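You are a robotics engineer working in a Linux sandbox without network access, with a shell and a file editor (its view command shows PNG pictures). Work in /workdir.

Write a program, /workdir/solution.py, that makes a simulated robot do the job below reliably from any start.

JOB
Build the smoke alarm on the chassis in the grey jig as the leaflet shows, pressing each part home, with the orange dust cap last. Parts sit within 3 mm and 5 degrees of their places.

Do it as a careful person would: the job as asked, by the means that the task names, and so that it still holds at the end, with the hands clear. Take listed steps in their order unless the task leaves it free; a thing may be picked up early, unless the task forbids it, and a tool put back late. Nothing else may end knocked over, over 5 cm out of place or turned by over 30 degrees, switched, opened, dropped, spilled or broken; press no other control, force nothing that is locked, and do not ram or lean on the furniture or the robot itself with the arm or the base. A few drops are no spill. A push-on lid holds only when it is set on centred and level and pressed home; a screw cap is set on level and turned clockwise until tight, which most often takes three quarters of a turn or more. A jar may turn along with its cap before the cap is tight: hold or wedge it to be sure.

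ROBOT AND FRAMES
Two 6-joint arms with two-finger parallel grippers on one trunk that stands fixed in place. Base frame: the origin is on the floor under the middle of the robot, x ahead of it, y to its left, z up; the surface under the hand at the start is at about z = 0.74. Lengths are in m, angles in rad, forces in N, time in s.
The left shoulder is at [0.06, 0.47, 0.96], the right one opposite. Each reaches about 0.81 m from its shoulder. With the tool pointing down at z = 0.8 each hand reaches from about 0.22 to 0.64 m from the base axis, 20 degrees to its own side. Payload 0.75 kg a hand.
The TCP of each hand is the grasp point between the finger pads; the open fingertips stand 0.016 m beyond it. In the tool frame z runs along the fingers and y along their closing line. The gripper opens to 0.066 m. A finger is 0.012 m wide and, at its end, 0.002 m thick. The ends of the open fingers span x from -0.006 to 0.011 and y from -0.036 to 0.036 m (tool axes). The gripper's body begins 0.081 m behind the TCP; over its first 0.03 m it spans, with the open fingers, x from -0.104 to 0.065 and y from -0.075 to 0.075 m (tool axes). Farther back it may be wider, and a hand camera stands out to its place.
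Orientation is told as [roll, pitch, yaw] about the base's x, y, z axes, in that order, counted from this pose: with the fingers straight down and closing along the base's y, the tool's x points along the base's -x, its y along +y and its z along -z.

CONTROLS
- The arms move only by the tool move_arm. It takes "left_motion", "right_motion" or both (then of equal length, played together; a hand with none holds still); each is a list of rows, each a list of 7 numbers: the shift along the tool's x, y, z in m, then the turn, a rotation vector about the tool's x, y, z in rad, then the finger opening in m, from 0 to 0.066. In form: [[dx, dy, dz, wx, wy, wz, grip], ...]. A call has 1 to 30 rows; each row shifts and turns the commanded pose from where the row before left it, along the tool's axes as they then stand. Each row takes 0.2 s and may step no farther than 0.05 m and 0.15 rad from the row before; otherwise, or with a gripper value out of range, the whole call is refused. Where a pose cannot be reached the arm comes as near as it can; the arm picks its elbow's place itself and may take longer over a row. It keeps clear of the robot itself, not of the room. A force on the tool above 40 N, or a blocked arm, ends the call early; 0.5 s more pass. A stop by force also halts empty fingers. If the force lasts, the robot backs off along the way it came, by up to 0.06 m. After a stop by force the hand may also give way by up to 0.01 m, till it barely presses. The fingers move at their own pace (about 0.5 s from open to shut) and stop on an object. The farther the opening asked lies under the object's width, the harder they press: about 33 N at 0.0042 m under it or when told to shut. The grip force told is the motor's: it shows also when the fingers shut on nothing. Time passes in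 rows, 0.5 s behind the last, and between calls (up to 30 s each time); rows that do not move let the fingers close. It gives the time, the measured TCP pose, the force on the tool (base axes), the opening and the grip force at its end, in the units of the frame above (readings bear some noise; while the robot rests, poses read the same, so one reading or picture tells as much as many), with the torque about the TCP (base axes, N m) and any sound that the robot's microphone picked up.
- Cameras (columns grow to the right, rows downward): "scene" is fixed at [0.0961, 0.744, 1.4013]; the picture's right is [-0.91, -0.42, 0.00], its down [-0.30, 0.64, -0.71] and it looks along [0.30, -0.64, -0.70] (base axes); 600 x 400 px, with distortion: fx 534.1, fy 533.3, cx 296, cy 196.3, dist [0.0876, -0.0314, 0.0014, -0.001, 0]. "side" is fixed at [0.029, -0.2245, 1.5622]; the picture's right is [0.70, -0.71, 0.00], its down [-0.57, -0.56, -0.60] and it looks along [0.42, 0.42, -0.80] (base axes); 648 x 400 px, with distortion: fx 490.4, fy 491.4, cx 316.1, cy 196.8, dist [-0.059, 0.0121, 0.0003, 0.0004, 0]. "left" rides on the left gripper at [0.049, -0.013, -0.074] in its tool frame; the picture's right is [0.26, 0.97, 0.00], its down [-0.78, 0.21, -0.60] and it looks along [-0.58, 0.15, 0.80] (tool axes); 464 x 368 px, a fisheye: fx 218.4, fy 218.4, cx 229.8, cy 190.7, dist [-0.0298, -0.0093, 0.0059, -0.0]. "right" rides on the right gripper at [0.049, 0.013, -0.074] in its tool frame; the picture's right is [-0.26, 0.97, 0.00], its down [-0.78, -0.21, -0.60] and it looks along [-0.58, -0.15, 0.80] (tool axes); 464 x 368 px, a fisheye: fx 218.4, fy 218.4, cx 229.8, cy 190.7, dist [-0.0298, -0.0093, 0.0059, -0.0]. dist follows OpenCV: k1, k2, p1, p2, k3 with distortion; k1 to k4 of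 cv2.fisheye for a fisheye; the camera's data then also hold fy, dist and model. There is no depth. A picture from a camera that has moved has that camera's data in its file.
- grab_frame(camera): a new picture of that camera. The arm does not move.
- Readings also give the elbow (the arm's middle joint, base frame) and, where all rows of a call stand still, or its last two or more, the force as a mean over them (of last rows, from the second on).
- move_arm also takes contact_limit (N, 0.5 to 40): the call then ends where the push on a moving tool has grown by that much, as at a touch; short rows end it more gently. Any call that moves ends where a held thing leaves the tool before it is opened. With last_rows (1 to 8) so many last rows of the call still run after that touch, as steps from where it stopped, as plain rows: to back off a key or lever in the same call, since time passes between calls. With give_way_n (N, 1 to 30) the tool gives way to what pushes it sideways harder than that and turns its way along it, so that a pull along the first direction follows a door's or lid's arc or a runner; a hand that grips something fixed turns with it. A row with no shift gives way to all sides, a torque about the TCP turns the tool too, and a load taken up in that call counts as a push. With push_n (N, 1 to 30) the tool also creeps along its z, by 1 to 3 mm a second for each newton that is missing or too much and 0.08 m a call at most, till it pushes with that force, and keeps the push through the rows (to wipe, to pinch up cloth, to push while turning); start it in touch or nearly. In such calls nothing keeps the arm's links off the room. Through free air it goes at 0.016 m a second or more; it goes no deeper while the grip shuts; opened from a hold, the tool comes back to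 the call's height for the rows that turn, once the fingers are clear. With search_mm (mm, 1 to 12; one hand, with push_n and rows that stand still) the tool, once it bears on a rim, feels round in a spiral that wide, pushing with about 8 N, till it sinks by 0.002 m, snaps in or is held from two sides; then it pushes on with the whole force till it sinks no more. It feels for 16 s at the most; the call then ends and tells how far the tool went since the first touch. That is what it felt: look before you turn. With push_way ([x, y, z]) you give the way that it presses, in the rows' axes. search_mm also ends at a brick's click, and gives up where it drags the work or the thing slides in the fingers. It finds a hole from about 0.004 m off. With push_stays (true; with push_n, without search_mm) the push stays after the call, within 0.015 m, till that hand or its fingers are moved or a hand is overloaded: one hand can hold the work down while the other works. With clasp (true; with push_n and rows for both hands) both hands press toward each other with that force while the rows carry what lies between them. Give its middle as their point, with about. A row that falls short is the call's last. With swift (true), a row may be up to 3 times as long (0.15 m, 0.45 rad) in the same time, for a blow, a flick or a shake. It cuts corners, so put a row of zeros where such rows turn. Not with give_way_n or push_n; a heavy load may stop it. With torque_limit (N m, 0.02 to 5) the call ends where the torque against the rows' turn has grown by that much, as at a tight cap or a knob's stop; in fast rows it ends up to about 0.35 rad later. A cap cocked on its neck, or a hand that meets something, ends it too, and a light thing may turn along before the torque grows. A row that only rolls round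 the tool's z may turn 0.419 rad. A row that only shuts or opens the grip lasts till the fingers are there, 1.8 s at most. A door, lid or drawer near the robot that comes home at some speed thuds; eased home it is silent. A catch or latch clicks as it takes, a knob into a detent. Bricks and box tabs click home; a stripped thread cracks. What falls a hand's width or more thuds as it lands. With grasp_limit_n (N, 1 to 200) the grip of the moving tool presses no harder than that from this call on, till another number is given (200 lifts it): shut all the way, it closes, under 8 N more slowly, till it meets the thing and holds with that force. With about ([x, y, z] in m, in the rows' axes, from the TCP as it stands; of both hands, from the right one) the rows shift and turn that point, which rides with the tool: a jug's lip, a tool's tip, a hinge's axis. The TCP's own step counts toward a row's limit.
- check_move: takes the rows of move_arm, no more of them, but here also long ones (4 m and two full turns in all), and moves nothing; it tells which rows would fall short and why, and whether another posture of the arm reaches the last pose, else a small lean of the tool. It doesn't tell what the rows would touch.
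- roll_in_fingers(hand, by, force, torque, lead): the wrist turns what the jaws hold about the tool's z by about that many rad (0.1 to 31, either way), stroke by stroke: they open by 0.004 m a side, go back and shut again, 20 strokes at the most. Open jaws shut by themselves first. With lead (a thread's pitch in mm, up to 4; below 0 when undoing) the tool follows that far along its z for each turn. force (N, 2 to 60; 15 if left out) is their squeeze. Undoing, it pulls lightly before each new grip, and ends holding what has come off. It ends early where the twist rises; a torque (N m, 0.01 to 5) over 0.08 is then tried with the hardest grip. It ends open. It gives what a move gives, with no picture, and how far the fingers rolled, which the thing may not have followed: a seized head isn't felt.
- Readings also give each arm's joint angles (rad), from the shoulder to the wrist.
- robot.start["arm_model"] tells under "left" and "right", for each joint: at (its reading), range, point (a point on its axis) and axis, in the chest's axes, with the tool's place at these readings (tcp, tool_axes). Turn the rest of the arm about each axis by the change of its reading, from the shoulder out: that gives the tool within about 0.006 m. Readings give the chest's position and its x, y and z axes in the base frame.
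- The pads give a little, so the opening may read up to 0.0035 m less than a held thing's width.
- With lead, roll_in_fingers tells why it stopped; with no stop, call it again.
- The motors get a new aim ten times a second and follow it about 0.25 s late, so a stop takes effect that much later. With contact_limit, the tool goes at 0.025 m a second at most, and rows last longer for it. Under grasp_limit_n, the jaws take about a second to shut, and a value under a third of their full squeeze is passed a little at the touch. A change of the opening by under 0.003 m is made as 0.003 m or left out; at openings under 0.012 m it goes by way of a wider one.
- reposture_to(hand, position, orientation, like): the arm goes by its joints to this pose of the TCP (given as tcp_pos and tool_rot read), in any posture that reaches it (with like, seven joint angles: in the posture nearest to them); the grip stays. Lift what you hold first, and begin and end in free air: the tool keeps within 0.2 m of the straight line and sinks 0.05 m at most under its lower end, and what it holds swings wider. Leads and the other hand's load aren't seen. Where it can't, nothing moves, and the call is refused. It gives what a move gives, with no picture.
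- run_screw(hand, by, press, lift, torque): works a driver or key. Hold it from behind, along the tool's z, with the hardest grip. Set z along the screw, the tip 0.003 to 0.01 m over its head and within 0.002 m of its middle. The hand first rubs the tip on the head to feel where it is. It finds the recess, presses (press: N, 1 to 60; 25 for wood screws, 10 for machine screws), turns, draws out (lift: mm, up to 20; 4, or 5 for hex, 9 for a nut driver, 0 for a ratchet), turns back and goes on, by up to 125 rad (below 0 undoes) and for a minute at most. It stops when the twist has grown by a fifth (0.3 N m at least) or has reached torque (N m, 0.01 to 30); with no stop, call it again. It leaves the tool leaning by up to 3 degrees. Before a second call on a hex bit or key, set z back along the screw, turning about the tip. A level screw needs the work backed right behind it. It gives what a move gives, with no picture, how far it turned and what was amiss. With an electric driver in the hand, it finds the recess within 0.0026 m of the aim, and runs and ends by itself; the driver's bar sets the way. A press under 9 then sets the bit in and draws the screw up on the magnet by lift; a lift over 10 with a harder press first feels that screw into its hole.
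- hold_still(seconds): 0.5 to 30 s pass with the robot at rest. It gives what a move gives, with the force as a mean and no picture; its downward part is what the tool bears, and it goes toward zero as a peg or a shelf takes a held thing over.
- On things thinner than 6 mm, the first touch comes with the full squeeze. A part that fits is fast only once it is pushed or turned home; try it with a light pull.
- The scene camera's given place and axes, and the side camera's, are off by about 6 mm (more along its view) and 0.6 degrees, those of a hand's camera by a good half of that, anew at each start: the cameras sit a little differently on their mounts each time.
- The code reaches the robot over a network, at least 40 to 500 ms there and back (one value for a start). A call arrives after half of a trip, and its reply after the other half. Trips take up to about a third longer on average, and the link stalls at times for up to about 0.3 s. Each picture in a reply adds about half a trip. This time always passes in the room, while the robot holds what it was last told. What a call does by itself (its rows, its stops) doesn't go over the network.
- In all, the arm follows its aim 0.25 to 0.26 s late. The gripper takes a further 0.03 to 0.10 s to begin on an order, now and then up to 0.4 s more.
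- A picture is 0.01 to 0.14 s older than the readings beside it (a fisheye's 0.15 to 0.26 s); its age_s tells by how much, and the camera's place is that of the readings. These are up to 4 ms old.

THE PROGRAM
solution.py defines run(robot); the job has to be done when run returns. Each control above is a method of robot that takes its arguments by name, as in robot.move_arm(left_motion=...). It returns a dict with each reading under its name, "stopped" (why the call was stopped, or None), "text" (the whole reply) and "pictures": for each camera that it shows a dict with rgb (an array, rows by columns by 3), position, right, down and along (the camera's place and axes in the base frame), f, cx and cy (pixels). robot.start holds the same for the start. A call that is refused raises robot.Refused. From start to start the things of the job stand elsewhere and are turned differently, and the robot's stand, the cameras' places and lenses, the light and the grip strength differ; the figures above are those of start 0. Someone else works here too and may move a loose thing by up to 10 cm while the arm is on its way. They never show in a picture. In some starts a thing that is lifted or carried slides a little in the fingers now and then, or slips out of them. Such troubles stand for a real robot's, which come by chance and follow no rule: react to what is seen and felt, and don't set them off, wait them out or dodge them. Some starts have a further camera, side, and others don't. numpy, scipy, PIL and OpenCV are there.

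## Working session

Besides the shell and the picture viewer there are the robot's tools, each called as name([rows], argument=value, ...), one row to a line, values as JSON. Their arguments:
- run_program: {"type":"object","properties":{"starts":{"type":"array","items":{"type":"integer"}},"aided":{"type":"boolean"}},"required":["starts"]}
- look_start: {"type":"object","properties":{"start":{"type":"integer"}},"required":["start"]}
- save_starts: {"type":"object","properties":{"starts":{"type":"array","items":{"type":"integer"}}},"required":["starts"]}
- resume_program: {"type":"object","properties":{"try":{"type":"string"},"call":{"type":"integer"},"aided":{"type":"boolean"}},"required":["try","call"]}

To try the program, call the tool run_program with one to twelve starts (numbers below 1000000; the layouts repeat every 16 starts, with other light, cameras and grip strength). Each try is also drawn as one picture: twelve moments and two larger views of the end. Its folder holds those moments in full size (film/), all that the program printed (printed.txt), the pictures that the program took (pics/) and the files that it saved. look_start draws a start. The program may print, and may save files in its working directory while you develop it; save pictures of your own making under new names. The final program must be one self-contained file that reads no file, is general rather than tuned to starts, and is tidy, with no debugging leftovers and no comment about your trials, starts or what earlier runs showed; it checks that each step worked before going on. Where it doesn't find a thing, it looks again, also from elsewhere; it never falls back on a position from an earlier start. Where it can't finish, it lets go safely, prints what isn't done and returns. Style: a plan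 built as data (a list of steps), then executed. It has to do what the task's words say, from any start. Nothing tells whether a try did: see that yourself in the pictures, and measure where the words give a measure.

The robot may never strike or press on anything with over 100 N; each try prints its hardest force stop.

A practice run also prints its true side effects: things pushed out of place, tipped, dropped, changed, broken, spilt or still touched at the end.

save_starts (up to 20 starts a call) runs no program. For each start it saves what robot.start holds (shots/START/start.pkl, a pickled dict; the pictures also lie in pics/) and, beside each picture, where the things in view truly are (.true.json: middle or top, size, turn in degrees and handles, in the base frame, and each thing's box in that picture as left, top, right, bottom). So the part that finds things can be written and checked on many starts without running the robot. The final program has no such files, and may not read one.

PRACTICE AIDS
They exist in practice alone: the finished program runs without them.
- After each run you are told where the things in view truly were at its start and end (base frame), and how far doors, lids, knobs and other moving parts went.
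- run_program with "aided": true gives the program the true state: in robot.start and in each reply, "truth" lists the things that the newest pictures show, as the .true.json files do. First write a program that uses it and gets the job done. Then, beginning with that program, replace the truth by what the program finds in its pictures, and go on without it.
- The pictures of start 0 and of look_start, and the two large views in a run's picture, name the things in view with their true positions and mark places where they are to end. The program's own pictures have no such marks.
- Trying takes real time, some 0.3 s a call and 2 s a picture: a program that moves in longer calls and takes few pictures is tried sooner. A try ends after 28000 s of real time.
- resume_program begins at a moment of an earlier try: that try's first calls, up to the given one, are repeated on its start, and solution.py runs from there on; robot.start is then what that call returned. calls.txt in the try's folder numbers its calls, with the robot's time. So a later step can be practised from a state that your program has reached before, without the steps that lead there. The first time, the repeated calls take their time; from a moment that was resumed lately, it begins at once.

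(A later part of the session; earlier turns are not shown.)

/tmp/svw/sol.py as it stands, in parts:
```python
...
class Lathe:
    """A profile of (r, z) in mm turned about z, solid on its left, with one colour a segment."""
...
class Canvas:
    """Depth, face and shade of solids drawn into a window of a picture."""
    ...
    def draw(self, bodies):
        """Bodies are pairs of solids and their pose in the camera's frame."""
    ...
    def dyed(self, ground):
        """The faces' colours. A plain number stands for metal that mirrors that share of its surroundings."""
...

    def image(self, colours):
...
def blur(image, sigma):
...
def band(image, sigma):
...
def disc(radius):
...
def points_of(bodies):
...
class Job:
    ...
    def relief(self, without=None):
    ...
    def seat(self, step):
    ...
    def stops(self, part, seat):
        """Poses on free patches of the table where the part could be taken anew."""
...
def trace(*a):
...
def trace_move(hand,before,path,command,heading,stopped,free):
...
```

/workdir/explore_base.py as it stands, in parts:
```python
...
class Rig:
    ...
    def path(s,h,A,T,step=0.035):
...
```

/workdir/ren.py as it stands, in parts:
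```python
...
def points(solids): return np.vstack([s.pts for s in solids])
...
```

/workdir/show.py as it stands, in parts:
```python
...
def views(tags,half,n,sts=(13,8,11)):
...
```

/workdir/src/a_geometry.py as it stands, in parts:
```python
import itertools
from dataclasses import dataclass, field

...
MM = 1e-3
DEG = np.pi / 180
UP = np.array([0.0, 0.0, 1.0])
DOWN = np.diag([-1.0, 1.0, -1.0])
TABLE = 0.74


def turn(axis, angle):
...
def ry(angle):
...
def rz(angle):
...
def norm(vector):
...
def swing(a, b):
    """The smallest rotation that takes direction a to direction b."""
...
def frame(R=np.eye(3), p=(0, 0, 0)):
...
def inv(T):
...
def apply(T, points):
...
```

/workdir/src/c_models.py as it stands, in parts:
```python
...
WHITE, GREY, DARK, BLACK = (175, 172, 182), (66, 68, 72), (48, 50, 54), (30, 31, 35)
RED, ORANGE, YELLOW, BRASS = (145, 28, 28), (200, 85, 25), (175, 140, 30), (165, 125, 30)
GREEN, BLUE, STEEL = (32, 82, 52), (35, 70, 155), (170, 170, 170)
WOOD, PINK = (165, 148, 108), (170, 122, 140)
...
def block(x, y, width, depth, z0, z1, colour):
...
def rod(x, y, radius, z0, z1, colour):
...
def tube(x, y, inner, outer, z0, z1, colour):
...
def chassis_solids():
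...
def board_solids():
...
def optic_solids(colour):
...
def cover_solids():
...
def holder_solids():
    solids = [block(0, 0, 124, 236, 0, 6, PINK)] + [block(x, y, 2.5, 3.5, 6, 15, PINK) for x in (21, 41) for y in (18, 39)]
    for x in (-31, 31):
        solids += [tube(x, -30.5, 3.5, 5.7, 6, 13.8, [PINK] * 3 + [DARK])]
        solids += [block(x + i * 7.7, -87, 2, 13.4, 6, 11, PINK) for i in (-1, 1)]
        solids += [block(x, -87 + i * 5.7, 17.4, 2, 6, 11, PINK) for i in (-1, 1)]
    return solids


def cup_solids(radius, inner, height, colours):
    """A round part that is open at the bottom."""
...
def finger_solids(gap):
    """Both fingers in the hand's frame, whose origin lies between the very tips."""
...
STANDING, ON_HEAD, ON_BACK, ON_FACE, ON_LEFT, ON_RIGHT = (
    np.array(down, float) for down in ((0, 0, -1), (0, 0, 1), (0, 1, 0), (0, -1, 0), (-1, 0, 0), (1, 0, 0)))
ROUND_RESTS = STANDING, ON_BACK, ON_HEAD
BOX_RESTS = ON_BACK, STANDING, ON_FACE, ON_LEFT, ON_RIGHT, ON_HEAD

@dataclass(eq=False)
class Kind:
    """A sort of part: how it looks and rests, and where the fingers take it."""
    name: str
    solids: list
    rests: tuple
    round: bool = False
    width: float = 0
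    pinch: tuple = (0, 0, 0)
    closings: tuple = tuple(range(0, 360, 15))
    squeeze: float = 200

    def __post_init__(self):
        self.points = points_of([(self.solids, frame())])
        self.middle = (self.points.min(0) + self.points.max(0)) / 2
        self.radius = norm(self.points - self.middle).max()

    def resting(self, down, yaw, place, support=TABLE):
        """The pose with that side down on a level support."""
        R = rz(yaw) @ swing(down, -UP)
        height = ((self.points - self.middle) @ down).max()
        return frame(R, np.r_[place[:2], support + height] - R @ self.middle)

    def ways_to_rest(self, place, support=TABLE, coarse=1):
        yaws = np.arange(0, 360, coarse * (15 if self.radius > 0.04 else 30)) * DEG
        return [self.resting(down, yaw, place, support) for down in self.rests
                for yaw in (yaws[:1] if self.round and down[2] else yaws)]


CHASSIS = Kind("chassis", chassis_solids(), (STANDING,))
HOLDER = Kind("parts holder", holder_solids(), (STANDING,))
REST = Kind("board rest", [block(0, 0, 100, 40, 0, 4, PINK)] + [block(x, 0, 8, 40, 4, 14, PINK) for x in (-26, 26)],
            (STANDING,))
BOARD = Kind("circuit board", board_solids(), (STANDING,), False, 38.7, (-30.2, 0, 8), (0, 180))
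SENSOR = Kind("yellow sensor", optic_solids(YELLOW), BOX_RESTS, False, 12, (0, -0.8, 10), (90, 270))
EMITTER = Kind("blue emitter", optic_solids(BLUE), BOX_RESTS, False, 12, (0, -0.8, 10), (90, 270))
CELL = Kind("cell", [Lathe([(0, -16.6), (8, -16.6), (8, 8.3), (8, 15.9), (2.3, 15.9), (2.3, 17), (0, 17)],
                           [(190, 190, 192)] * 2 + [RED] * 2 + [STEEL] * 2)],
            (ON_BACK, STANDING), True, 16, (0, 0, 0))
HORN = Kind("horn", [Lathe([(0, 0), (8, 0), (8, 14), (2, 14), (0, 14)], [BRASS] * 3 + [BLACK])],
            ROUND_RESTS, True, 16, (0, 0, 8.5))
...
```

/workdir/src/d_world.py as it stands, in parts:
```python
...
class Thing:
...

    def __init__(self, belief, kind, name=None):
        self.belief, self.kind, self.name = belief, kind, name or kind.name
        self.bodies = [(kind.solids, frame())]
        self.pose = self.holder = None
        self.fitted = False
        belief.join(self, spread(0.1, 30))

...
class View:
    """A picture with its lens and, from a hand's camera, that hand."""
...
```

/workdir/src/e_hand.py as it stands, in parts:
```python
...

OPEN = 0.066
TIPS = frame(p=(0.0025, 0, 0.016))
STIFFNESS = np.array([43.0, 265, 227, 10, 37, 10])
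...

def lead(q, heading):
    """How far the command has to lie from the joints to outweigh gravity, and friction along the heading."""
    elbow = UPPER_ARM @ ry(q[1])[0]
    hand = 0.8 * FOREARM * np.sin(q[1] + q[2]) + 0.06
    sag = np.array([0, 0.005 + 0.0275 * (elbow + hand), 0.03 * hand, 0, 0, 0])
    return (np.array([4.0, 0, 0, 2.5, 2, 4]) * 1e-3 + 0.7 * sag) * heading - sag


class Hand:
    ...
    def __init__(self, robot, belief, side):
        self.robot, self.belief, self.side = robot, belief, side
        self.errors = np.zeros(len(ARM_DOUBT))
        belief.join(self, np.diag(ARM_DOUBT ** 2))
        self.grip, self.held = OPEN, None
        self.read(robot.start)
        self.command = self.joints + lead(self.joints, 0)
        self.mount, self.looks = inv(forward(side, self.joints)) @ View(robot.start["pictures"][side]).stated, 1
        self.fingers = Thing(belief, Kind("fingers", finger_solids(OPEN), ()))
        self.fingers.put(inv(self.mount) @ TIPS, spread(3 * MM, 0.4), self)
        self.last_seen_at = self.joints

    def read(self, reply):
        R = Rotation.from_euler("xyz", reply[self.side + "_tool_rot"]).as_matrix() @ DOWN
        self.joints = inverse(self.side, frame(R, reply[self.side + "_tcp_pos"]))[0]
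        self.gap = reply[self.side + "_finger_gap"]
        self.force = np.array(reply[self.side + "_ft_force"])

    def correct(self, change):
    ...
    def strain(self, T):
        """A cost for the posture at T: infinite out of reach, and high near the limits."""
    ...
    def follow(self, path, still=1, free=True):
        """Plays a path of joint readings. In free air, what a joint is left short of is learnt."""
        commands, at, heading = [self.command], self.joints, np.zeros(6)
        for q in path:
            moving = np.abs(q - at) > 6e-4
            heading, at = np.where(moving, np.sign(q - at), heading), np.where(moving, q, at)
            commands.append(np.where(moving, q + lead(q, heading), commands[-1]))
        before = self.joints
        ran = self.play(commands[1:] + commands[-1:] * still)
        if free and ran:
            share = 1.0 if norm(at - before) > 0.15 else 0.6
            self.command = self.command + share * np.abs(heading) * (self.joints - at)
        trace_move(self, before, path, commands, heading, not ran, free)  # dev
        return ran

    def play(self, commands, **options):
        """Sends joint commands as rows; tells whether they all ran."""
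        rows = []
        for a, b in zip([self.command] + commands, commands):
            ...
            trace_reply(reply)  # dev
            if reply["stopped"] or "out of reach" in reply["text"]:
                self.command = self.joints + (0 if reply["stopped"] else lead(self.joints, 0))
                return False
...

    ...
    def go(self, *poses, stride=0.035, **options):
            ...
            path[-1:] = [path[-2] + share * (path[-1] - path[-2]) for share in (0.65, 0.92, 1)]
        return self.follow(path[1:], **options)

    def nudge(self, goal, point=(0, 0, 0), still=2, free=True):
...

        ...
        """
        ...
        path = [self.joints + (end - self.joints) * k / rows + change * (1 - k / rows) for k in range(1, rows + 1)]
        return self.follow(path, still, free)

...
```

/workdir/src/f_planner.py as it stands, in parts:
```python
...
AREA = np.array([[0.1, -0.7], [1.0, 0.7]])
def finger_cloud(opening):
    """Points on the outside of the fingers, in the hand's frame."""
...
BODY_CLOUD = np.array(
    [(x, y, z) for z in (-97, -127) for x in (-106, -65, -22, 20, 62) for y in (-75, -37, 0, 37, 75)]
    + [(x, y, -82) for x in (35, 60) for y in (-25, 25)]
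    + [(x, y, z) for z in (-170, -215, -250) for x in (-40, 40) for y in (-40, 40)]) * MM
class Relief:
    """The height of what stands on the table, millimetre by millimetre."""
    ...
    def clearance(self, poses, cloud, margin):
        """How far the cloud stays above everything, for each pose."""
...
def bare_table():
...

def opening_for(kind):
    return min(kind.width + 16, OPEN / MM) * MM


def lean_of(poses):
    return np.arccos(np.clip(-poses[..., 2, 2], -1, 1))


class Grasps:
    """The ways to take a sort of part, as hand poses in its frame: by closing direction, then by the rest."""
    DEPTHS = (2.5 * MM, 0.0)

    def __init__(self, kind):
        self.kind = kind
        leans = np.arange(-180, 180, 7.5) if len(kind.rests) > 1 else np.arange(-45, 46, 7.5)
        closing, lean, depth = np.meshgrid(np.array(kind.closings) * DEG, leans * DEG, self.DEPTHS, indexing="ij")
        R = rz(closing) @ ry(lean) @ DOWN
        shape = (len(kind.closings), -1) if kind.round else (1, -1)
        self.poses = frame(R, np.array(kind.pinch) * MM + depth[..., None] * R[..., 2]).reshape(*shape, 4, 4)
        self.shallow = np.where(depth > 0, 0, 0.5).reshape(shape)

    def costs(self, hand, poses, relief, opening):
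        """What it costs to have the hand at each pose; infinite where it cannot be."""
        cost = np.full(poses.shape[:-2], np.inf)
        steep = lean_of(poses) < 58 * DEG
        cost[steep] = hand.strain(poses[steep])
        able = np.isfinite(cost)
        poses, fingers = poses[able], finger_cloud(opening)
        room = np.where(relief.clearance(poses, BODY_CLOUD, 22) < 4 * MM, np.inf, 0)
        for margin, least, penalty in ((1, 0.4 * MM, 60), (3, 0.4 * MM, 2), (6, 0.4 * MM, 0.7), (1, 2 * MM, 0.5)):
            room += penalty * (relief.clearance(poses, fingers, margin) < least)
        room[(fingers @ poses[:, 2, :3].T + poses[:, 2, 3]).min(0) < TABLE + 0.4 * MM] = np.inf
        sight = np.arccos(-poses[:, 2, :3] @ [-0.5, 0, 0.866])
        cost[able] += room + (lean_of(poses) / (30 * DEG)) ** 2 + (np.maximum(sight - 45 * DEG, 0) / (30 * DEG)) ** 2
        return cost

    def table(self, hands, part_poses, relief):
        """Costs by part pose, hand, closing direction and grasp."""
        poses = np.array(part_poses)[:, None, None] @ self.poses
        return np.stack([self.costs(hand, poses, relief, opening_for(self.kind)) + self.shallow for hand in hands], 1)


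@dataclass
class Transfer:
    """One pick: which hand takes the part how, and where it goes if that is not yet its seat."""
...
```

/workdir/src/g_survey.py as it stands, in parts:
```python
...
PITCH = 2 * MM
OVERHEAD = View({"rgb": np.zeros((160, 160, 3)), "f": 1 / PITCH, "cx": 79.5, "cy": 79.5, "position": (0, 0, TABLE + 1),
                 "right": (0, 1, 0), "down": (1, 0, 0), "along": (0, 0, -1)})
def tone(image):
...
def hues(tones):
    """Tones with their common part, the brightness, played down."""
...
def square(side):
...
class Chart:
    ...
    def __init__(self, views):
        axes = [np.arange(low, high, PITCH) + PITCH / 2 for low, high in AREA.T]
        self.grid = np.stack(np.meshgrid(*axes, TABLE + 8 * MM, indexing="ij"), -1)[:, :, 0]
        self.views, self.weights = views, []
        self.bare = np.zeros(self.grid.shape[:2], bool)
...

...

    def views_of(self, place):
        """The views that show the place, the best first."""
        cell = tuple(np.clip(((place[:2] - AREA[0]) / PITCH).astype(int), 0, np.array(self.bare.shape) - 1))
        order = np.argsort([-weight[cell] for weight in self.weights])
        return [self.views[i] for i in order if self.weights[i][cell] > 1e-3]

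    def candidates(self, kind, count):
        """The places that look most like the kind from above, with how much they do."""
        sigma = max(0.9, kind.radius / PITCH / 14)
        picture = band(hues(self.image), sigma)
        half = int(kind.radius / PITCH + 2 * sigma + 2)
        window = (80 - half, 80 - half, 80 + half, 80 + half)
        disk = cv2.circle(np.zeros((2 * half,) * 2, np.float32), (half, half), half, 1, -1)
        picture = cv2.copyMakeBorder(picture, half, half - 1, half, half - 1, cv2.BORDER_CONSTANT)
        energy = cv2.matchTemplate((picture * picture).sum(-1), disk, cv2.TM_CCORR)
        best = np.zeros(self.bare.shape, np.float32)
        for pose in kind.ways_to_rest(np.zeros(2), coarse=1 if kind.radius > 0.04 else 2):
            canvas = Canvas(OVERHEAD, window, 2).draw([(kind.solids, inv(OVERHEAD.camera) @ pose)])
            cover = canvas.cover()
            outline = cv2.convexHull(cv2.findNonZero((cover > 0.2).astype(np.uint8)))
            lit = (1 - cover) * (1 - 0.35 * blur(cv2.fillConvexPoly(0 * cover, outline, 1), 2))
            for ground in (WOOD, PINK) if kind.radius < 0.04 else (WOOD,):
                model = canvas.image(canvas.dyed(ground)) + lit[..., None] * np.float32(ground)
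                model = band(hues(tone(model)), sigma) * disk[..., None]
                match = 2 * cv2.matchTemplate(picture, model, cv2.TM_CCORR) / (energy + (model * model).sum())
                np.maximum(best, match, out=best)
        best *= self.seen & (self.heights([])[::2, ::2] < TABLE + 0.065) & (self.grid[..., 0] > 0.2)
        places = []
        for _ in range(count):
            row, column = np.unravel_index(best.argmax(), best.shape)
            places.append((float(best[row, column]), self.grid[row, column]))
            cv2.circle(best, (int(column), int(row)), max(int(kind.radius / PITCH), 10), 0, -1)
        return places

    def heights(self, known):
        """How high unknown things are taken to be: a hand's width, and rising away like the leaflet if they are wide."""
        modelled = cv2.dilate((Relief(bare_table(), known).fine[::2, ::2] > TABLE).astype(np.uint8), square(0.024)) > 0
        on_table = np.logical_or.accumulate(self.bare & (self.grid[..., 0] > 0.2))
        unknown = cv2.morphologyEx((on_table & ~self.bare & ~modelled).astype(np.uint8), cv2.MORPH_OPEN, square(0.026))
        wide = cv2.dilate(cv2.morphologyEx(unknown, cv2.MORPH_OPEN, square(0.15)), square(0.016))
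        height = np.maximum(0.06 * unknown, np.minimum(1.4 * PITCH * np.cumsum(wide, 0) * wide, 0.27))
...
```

```bash
cd /workdir && cp -r src /tmp/src_old && python - <<'E'
def sub(f,a,b,n=1):
    s=open(f).read(); assert a in s,(f,a); open(f,'w').write(s.replace(a,b,n))
s=open('src/c_models.py').read()
s=s[:s.index('@dataclass(eq=False)')]+'''@dataclass
class Pinch:
    """A way to close on a part: along which of its axes, on what width and about which point."""
    axis: int
    width: float
    point: tuple

    def __post_init__(self):
        self.width, self.point = self.width * MM, np.array(self.point) * MM
        self.opening = min(self.width + 16 * MM, OPEN)


@dataclass(eq=False)
class Kind:
    """A sort of part: how it looks and rests, and where the fingers take it."""
    name: str
    solids: list
    rests: tuple = (STANDING,)
    pinches: tuple = ()
    round: bool = False

    def __post_init__(self):
        self.points = points_of([(self.solids, frame())])
        self.middle = (self.points.min(0) + self.points.max(0)) / 2
        self.radius = norm(self.points - self.middle).max()

    def resting(self, down, yaw, place=(0, 0), support=TABLE):
        """The pose with that side down on a level support."""
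        R = rz(yaw) @ swing(down, -UP)
        height = ((self.points - self.middle) @ down).max()
        return frame(R, np.r_[place[:2], support + height] - R @ self.middle)

    def ways_to_rest(self, place=(0, 0), support=TABLE, step=30):
        yaws = np.arange(0, 360, 15 if self.radius > 0.04 else step) * DEG
        return [self.resting(down, yaw, place, support) for down in self.rests
                for yaw in (yaws[:1] if self.round and down[2] else yaws)]


OPTIC_PINCHES = Pinch(0, 12, (0, -0.8, 10)), Pinch(1, 8, (0, 0, 10.5)), Pinch(2, 16, (0, -0.8, 8))
CHASSIS = Kind("chassis", chassis_solids())
HOLDER = Kind("parts holder", holder_solids())
REST = Kind("board rest", [block(0, 0, 100, 40, 0, 4, PINK)] + [block(x, 0, 8, 40, 4, 14, PINK) for x in (-26, 26)])
BOARD = Kind("circuit board", board_solids(), pinches=(Pinch(1, 38.7, (-30.2, 0, 8)),))
SENSOR = Kind("yellow sensor", optic_solids(YELLOW), BOX_RESTS, OPTIC_PINCHES)
EMITTER = Kind("blue emitter", optic_solids(BLUE), BOX_RESTS, OPTIC_PINCHES)
CELL = Kind("cell", [Lathe([(0, -16.6), (8, -16.6), (8, 8.3), (8, 15.9), (2.3, 15.9), (2.3, 17), (0, 17)],
                           [(190, 190, 192)] * 2 + [RED] * 2 + [STEEL] * 2)],
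            (ON_BACK, STANDING), (Pinch(1, 16, (0, 0, 0)), Pinch(2, 33.6, (0, 0, 0.2))), round=True)
HORN = Kind("horn", [Lathe([(0, 0), (8, 0), (8, 14), (2, 14), (0, 14)], [BRASS] * 3 + [BLACK])],
            ROUND_RESTS, (Pinch(1, 16, (0, 0, 8.5)), Pinch(2, 14, (0, 0, 7))), round=True)
CHAMBER = Kind("smoke chamber", cup_solids(17, 15.5, 25.7, [(15, 15, 16)] * 2 + [BLACK, (20, 20, 22), (40, 41, 46)]),
               ROUND_RESTS, (Pinch(1, 34, (0, 0, 16)),), round=True)
SCREEN = Kind("insect screen", [tube(0, 0, 17.5, 19, 0, 19, [(135,) * 3, 0.95, (135,) * 3, 0.8])],
              (STANDING, ON_BACK), (Pinch(1, 38, (0, 0, 13)),), round=True)
PIPE = Kind("light pipe", [rod(0, 0, 2.9, 0, 31, (165, 30, 28))],
            (STANDING, ON_BACK), (Pinch(1, 5.8, (0, 0, 21)),), round=True)
PLUNGER = Kind("test plunger", [Lathe([(0, 0), (3, 0), (3, 12.4), (4.5, 12.4), (4.5, 32), (0, 32)], GREY)],
               ROUND_RESTS, (Pinch(1, 9, (0, 0, 22)),), round=True)
COVER = Kind("cover", cover_solids(), pinches=(Pinch(1, 47.6, (0, 0, 39)),))
CAP = Kind("dust cap", cup_solids(27, 24.5, 20.8, ORANGE), ROUND_RESTS, (Pinch(1, 54, (0, 0, 11)),), round=True)
'''
open('src/c_models.py','w').write(s)
sub('src/c_models.py','''    solids = [block(0, 0, 124, 236, 0, 6, PINK)] + [block(x, y, 2.5, 3.5, 6, 15, PINK) for x in (21, 41) for y in (18, 39)]
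    for x in (-31, 31):
        solids += [tube(x, -30.5, 3.5, 5.7, 6, 13.8, [PINK] * 3 + [DARK])]
        solids += [block(x + i * 7.7, -87, 2, 13.4, 6, 11, PINK) for i in (-1, 1)]
        solids += [block(x, -87 + i * 5.7, 17.4, 2, 6, 11, PINK) for i in (-1, 1)]
''','''    shaded = (120, 80, 92)
    solids = [block(0, 0, 124, 236, 0, 6, PINK)]
    solids += [block(x, y, 2.5, 3.5, 6, 15, shaded) for x in (21, 41) for y in (18, 39)]
    for x in (-31, 31):
        solids += [tube(x, -30.5, 3.5, 5.7, 6, 13.8, [shaded, shaded, PINK, DARK]), rod(x, -30.5, 3.5, 6, 6.2, DARK)]
        solids += [block(x + i * 7.7, -87, 2, 13.4, 6, 11, shaded) for i in (-1, 1)]
        solids += [block(x, -87 + i * 5.7, 17.4, 2, 6, 11, shaded) for i in (-1, 1)]
''')
sub('src/e_hand.py','OPEN = 0.066\n','')
sub('src/a_geometry.py','TABLE = 0.74\n','TABLE = 0.74\nOPEN = 0.066\n')
sub('src/e_hand.py','Kind("fingers", finger_solids(OPEN), ())','Kind("fingers", finger_solids(OPEN))')

# planner
s=open('src/f_planner.py').read()
s=s[:s.index('def opening_for')]+'''def lean_of(poses):
    return np.arccos(np.clip(-poses[..., 2, 2], -1, 1))


def posture_cost(hand, poses, relief, opening):
    """What it costs to have the hand at each pose; infinite where it cannot be."""
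    cost = np.full(poses.shape[:-2], np.inf)
    steep = lean_of(poses) < 58 * DEG
    cost[steep] = hand.strain(poses[steep])
    able = np.isfinite(cost)
    poses, fingers = poses[able], finger_cloud(opening)
    room = np.where(relief.clearance(poses, BODY_CLOUD, 22) < 4 * MM, np.inf, 0)
    for margin, least, penalty in ((1, 0.4 * MM, 60), (3, 0.4 * MM, 2), (6, 0.4 * MM, 0.7), (1, 2 * MM, 0.5)):
        room += penalty * (relief.clearance(poses, fingers, margin) < least)
    room[(fingers @ poses[:, 2, :3].T + poses[:, 2, 3]).min(0) < TABLE + 0.4 * MM] = np.inf
    sight = np.arccos(-poses[:, 2, :3] @ [-0.5, 0, 0.866])
    cost[able] += room + (lean_of(poses) / (30 * DEG)) ** 2 + (np.maximum(sight - 45 * DEG, 0) / (30 * DEG)) ** 2
    return cost


def fitting_cost(hand, poses, relief, pinch):
    """The same at a seat, where the hand opens little and has to press nearly straight down."""
    return 2 * posture_cost(hand, poses, relief, pinch.width + RELEASE) + np.maximum(lean_of(poses) / DEG - 23, 0)


RELEASE = 8 * MM
REGRASP = 7.0


class Grasps:
    """The hand poses of one pinch in the part's frame. Those of one column are all one to a round part."""

    def __init__(self, kind, pinch):
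        self.pinch = pinch
        spins = np.arange(0, 360, 15) if kind is COVER or kind.round and pinch.axis != 2 else np.array([0, 180])
        leans = np.arange(-180, 180, 7.5) if len(kind.rests) > 1 else np.arange(-45, 46, 7.5)
        spin, lean, depth = np.meshgrid(spins * DEG, leans * DEG, (2.5 * MM, 0.0), indexing="ij")
        R = swing(np.eye(3)[1], np.eye(3)[pinch.axis]) @ rz(spin) @ ry(lean) @ DOWN
        shape = (len(spins), -1) if kind.round and pinch.axis != 2 else (1, -1)
        self.poses = frame(R, pinch.point + depth[..., None] * R[..., 2]).reshape(*shape, 4, 4)
        self.shallow = np.where(depth > 0, 0, 0.5).reshape(shape)

    def taking(self, hands, part_poses, relief):
        """Costs by part pose, hand, row and column."""
        poses = np.array(part_poses)[:, None, None] @ self.poses
        return np.stack([posture_cost(hand, poses, relief, self.pinch.opening) + self.shallow for hand in hands], 1)

    def fitting(self, hands, seat, relief):
        return np.stack([fitting_cost(hand, seat @ self.poses, relief, self.pinch).min(0) for hand in hands])


@dataclass
class Transfer:
    """One pick: which hand takes the part how, and where it goes if that is not yet its seat."""
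    hand: Hand
    pinch: Pinch
    grasp: np.ndarray
    stop: np.ndarray = None


def plan_transfer(hands, thing, seat, stops, relief, shunned):
    """The first transfer of the cheapest chain that brings the thing to its seat by way of the stops."""
    sets = [Grasps(thing.kind, pinch) for pinch in thing.kind.pinches]
    starts = [grasps.taking(hands, [thing.pose], relief)[0] for grasps in sets]
    for (grasps, start), tried in itertools.product(zip(sets, starts), shunned):
        likeness = np.einsum("...ij,ij", (thing.pose @ grasps.poses)[..., :3, :3], tried[:3, :3])
        start += 4 * (likeness > 1 + 2 * np.cos(25 * DEG))
    start = np.concatenate([start.min(1) for start in starts], -1)
    onward = np.concatenate([grasps.fitting(hands, seat, relief) for grasps in sets], -1)
    via = np.full(onward.shape, -1)
    if not (start + onward).min() < REGRASP + 3 and len(stops):
        between = np.array([np.concatenate([grasps.taking(hands, [stop], relief)[0].min(1) for grasps in sets], -1)
                            for stop in stops])
        for _ in range(3):
            through = between + (between + onward).min((1, 2))[:, None, None] + REGRASP
            via = np.where(through.min(0) < onward, through.argmin(0), via)
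            onward = np.minimum(through.min(0), onward)
    total = start + onward
    if not np.isfinite(total.min()):
        return None
    hand, column = np.unravel_index(total.argmin(), total.shape)
    stop = stops[via[hand, column]] if via[hand, column] >= 0 else None
    trace("plan", thing.name, hands[hand].side, "cost", total.min(), start[hand, column], "via", stop is not None and apply(stop, thing.kind.middle) / MM)  # dev
    for grasps, start in zip(sets, starts):
        if column < start.shape[2]:
            return Transfer(hands[hand], grasps.pinch, grasps.poses[start[hand, :, column].argmin(), column], stop)
        column -= start.shape[2]
'''
open('src/f_planner.py','w').write(s)

s=open('src/g_survey.py').read()
s=s[:s.index('    def views_of')]+'''    def views_of(self, place):
        """The views that show the place, the best first."""
        cell = tuple(np.clip(((place[:2] - AREA[0]) / PITCH).astype(int), 0, np.array(self.bare.shape) - 1))
        order = np.argsort([-weight[cell] for weight in self.weights])
        return [self.views[i] for i in order if self.weights[i][cell] > 1e-3]

    def resemblance(self, kind, poses, sigma):
        """How much each cell looks like the kind from above, pose by pose."""
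        half = int(kind.radius / PITCH + 2 * sigma + 2)
        window = (80 - half, 80 - half, 80 + half, 80 + half)
        disk = cv2.circle(np.zeros((2 * half,) * 2, np.float32), (half, half), half, 1, -1)
        picture = cv2.copyMakeBorder(band(hues(self.image), sigma), half, half - 1, half, half - 1, cv2.BORDER_CONSTANT)
        energy = cv2.matchTemplate((picture * picture).sum(-1), disk, cv2.TM_CCORR)
        for pose in poses:
            canvas = Canvas(OVERHEAD, window, 2).draw([(kind.solids, inv(OVERHEAD.camera) @ pose)])
            cover = canvas.cover()
            outline = cv2.convexHull(cv2.findNonZero((cover > 0.2).astype(np.uint8)))
            lit = (1 - cover) * (1 - 0.35 * blur(cv2.fillConvexPoly(0 * cover, outline, 1), 2))
            match = 0
            for ground in (WOOD, PINK) if kind.radius < 0.04 else (WOOD,):
                model = canvas.image(canvas.dyed(ground)) + lit[..., None] * np.float32(ground)
                model = band(hues(tone(model)), sigma) * disk[..., None]
                both = 2 * cv2.matchTemplate(picture, model, cv2.TM_CCORR) / (energy + (model * model).sum())
                match = np.maximum(match, both)
            yield match * self.seen

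    def candidates(self, kind, odds, count):
        """The places that look most like the kind, weighted by the odds, with their scores."""
        sigma = max(0.9, kind.radius / PITCH / 14)
        best = odds * functools.reduce(np.maximum, self.resemblance(kind, kind.ways_to_rest(step=60), sigma))
        places = []
        for _ in range(count):
            cell = np.unravel_index(best.argmax(), best.shape)
            places.append((float(best[cell]), GRID[cell]))
            best = best * (norm(GRID - GRID[cell]) > max(kind.radius, 0.016))
        return places

    def fixture(self, kind, odds):
        """The score and pose of a wide, flat thing that looks nearly the same from both ends."""
        yaws, scores = np.arange(0, 180, 10) * DEG, []
        for sigma in (kind.radius / PITCH / 14, 1.0):
            maps = odds * np.array(list(self.resemblance(kind, [kind.resting(STANDING, yaw) for yaw in yaws], sigma)))
            index, *cell = np.unravel_index(maps.argmax(), maps.shape)
            yaw, place = yaws[index], GRID[tuple(cell)]
            yaws = yaw + np.add.outer((0, 180), np.arange(-7, 8)).ravel() * DEG
            odds = norm(GRID - place) < 0.02
            scores.append(maps.max())
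        return scores[0], kind.resting(STANDING, yaw, place)


def footprints(things, margin):
    covered = Relief(bare_table(), things).fine[::2, ::2] > TABLE
    return cv2.dilate(covered.astype(np.uint8), disc(margin / PITCH)) > 0


def unknown_heights(explained):
    """Unknown things are taken as 6 cm high and, if they are wide, as rising away from the robot like the leaflet."""
    on_table = np.logical_or.accumulate(explained & (GRID[..., 0] > 0.2))
    unknown = cv2.morphologyEx((on_table & ~explained).astype(np.uint8), cv2.MORPH_OPEN, square(0.03))
    wide = cv2.dilate(cv2.morphologyEx(unknown, cv2.MORPH_OPEN, square(0.15)), square(0.008))
    height = np.maximum(0.06 * unknown, np.minimum(1.4 * PITCH * np.cumsum(wide, 0) * wide, 0.27))
    return TABLE + np.kron(height, np.ones((2, 2))).astype(np.float32)
'''
s=s.replace('''        axes = [np.arange(low, high, PITCH) + PITCH / 2 for low, high in AREA.T]
        self.grid = np.stack(np.meshgrid(*axes, TABLE + 8 * MM, indexing="ij"), -1)[:, :, 0]
''','').replace('self.grid','GRID').replace('''OVERHEAD = View(''','''GRID = np.stack(np.meshgrid(*np.arange(0, 1.4, PITCH) + AREA[0, :, None] + PITCH / 2, TABLE + 8 * MM, indexing="ij"),
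                -1)[:round((AREA[1, 0] - AREA[0, 0]) / PITCH), :, 0]
OVERHEAD = View(''')
s=s.replace('''GRID = np.stack(np.meshgrid(*np.arange(0, 1.4, PITCH) + AREA[0, :, None] + PITCH / 2, TABLE + 8 * MM, indexing="ij"),
                -1)[:round((AREA[1, 0] - AREA[0, 0]) / PITCH), :, 0]
''','''GRID = np.stack(np.meshgrid(*[np.arange(low + PITCH / 2, high, PITCH) for low, high in AREA.T], TABLE + 8 * MM,
                            indexing="ij"), -1)[:, :, 0]
''')
open('src/g_survey.py','w').write(s)
sub('src/a_geometry.py','import itertools\n','import functools\nimport itertools\n')

# hand: sounds and stops
sub('src/e_hand.py','''def lead(q''','''class Setback(Exception):
    """Something did not go as planned; the step is taken up again."""


def lead(q''')
sub('src/e_hand.py','self.grip, self.held = OPEN, None','self.grip, self.held, self.pinch, self.snapped = OPEN, None, None, False')
sub('src/e_hand.py','''        self.force = np.array(reply[self.side + "_ft_force"])
''','''        self.snapped |= any(sound in str(reply.get("heard")) for sound in ("snap", "click"))
        self.force = np.array(reply[self.side + "_ft_force"])  # dev
''')
sub('src/e_hand.py','''            if reply["stopped"] or "out of reach" in reply["text"]:
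''','''            self.stopped = reply["stopped"]
            if reply["stopped"] or "out of reach" in reply["text"]:
''')
sub('src/e_hand.py','self.snapped = OPEN, None, None, False','self.snapped = OPEN, None, None, False\n        self.stopped = None')
sub('src/e_hand.py','''        trace_move(self, before, path, commands, heading, not ran, free)  # dev
        return ran
''','''        trace_move(self, before, path, commands, heading, not ran, free)  # dev
        if free and not ran:
            raise Setback(self.stopped or "a pose was out of reach")
''')
sub('src/e_hand.py','        return self.follow(path[1:], **options)','        self.follow(path[1:], **options)')
sub('src/e_hand.py','        return self.follow(path, still, free)','        self.follow(path, still, free)')
sub('src/d_world.py','''    def __init__(self, belief, kind, name=None):
        self.belief, self.kind, self.name = belief, kind, name or kind.name
        self.bodies = [(kind.solids, frame())]
        self.pose = self.holder = None
        self.fitted = False
''','''    def __init__(self, belief, kind):
        self.belief, self.kind, self.name = belief, kind, kind.name
        self.solids = kind.solids
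        self.pose = self.holder = None
        self.fitted = self.identified = False
''')
E
grep -n "bodies" src/*.py | grep -v b_vision
```

```text
src/d_world.py:138:        bodies = [body for other in others if other is not thing and self.sees(other)
src/d_world.py:139:                  for body in placed(self.pose_of(other), other.bodies)]
src/d_world.py:141:            bodies += placed(self.hand.fingers.pose, self.hand.fingers.bodies)
src/d_world.py:142:        return Matcher(self, thing.bodies, thing.kind.middle, pose, bodies, margin, UP if thing.kind.round else None)
src/e_hand.py:94:        self.fingers.bodies = [(finger_solids(self.gap), frame())]
src/f_planner.py:28:            solids = [apply(T, solid.points) for solids, T in placed(thing.pose, thing.bodies) for solid in solids]
```

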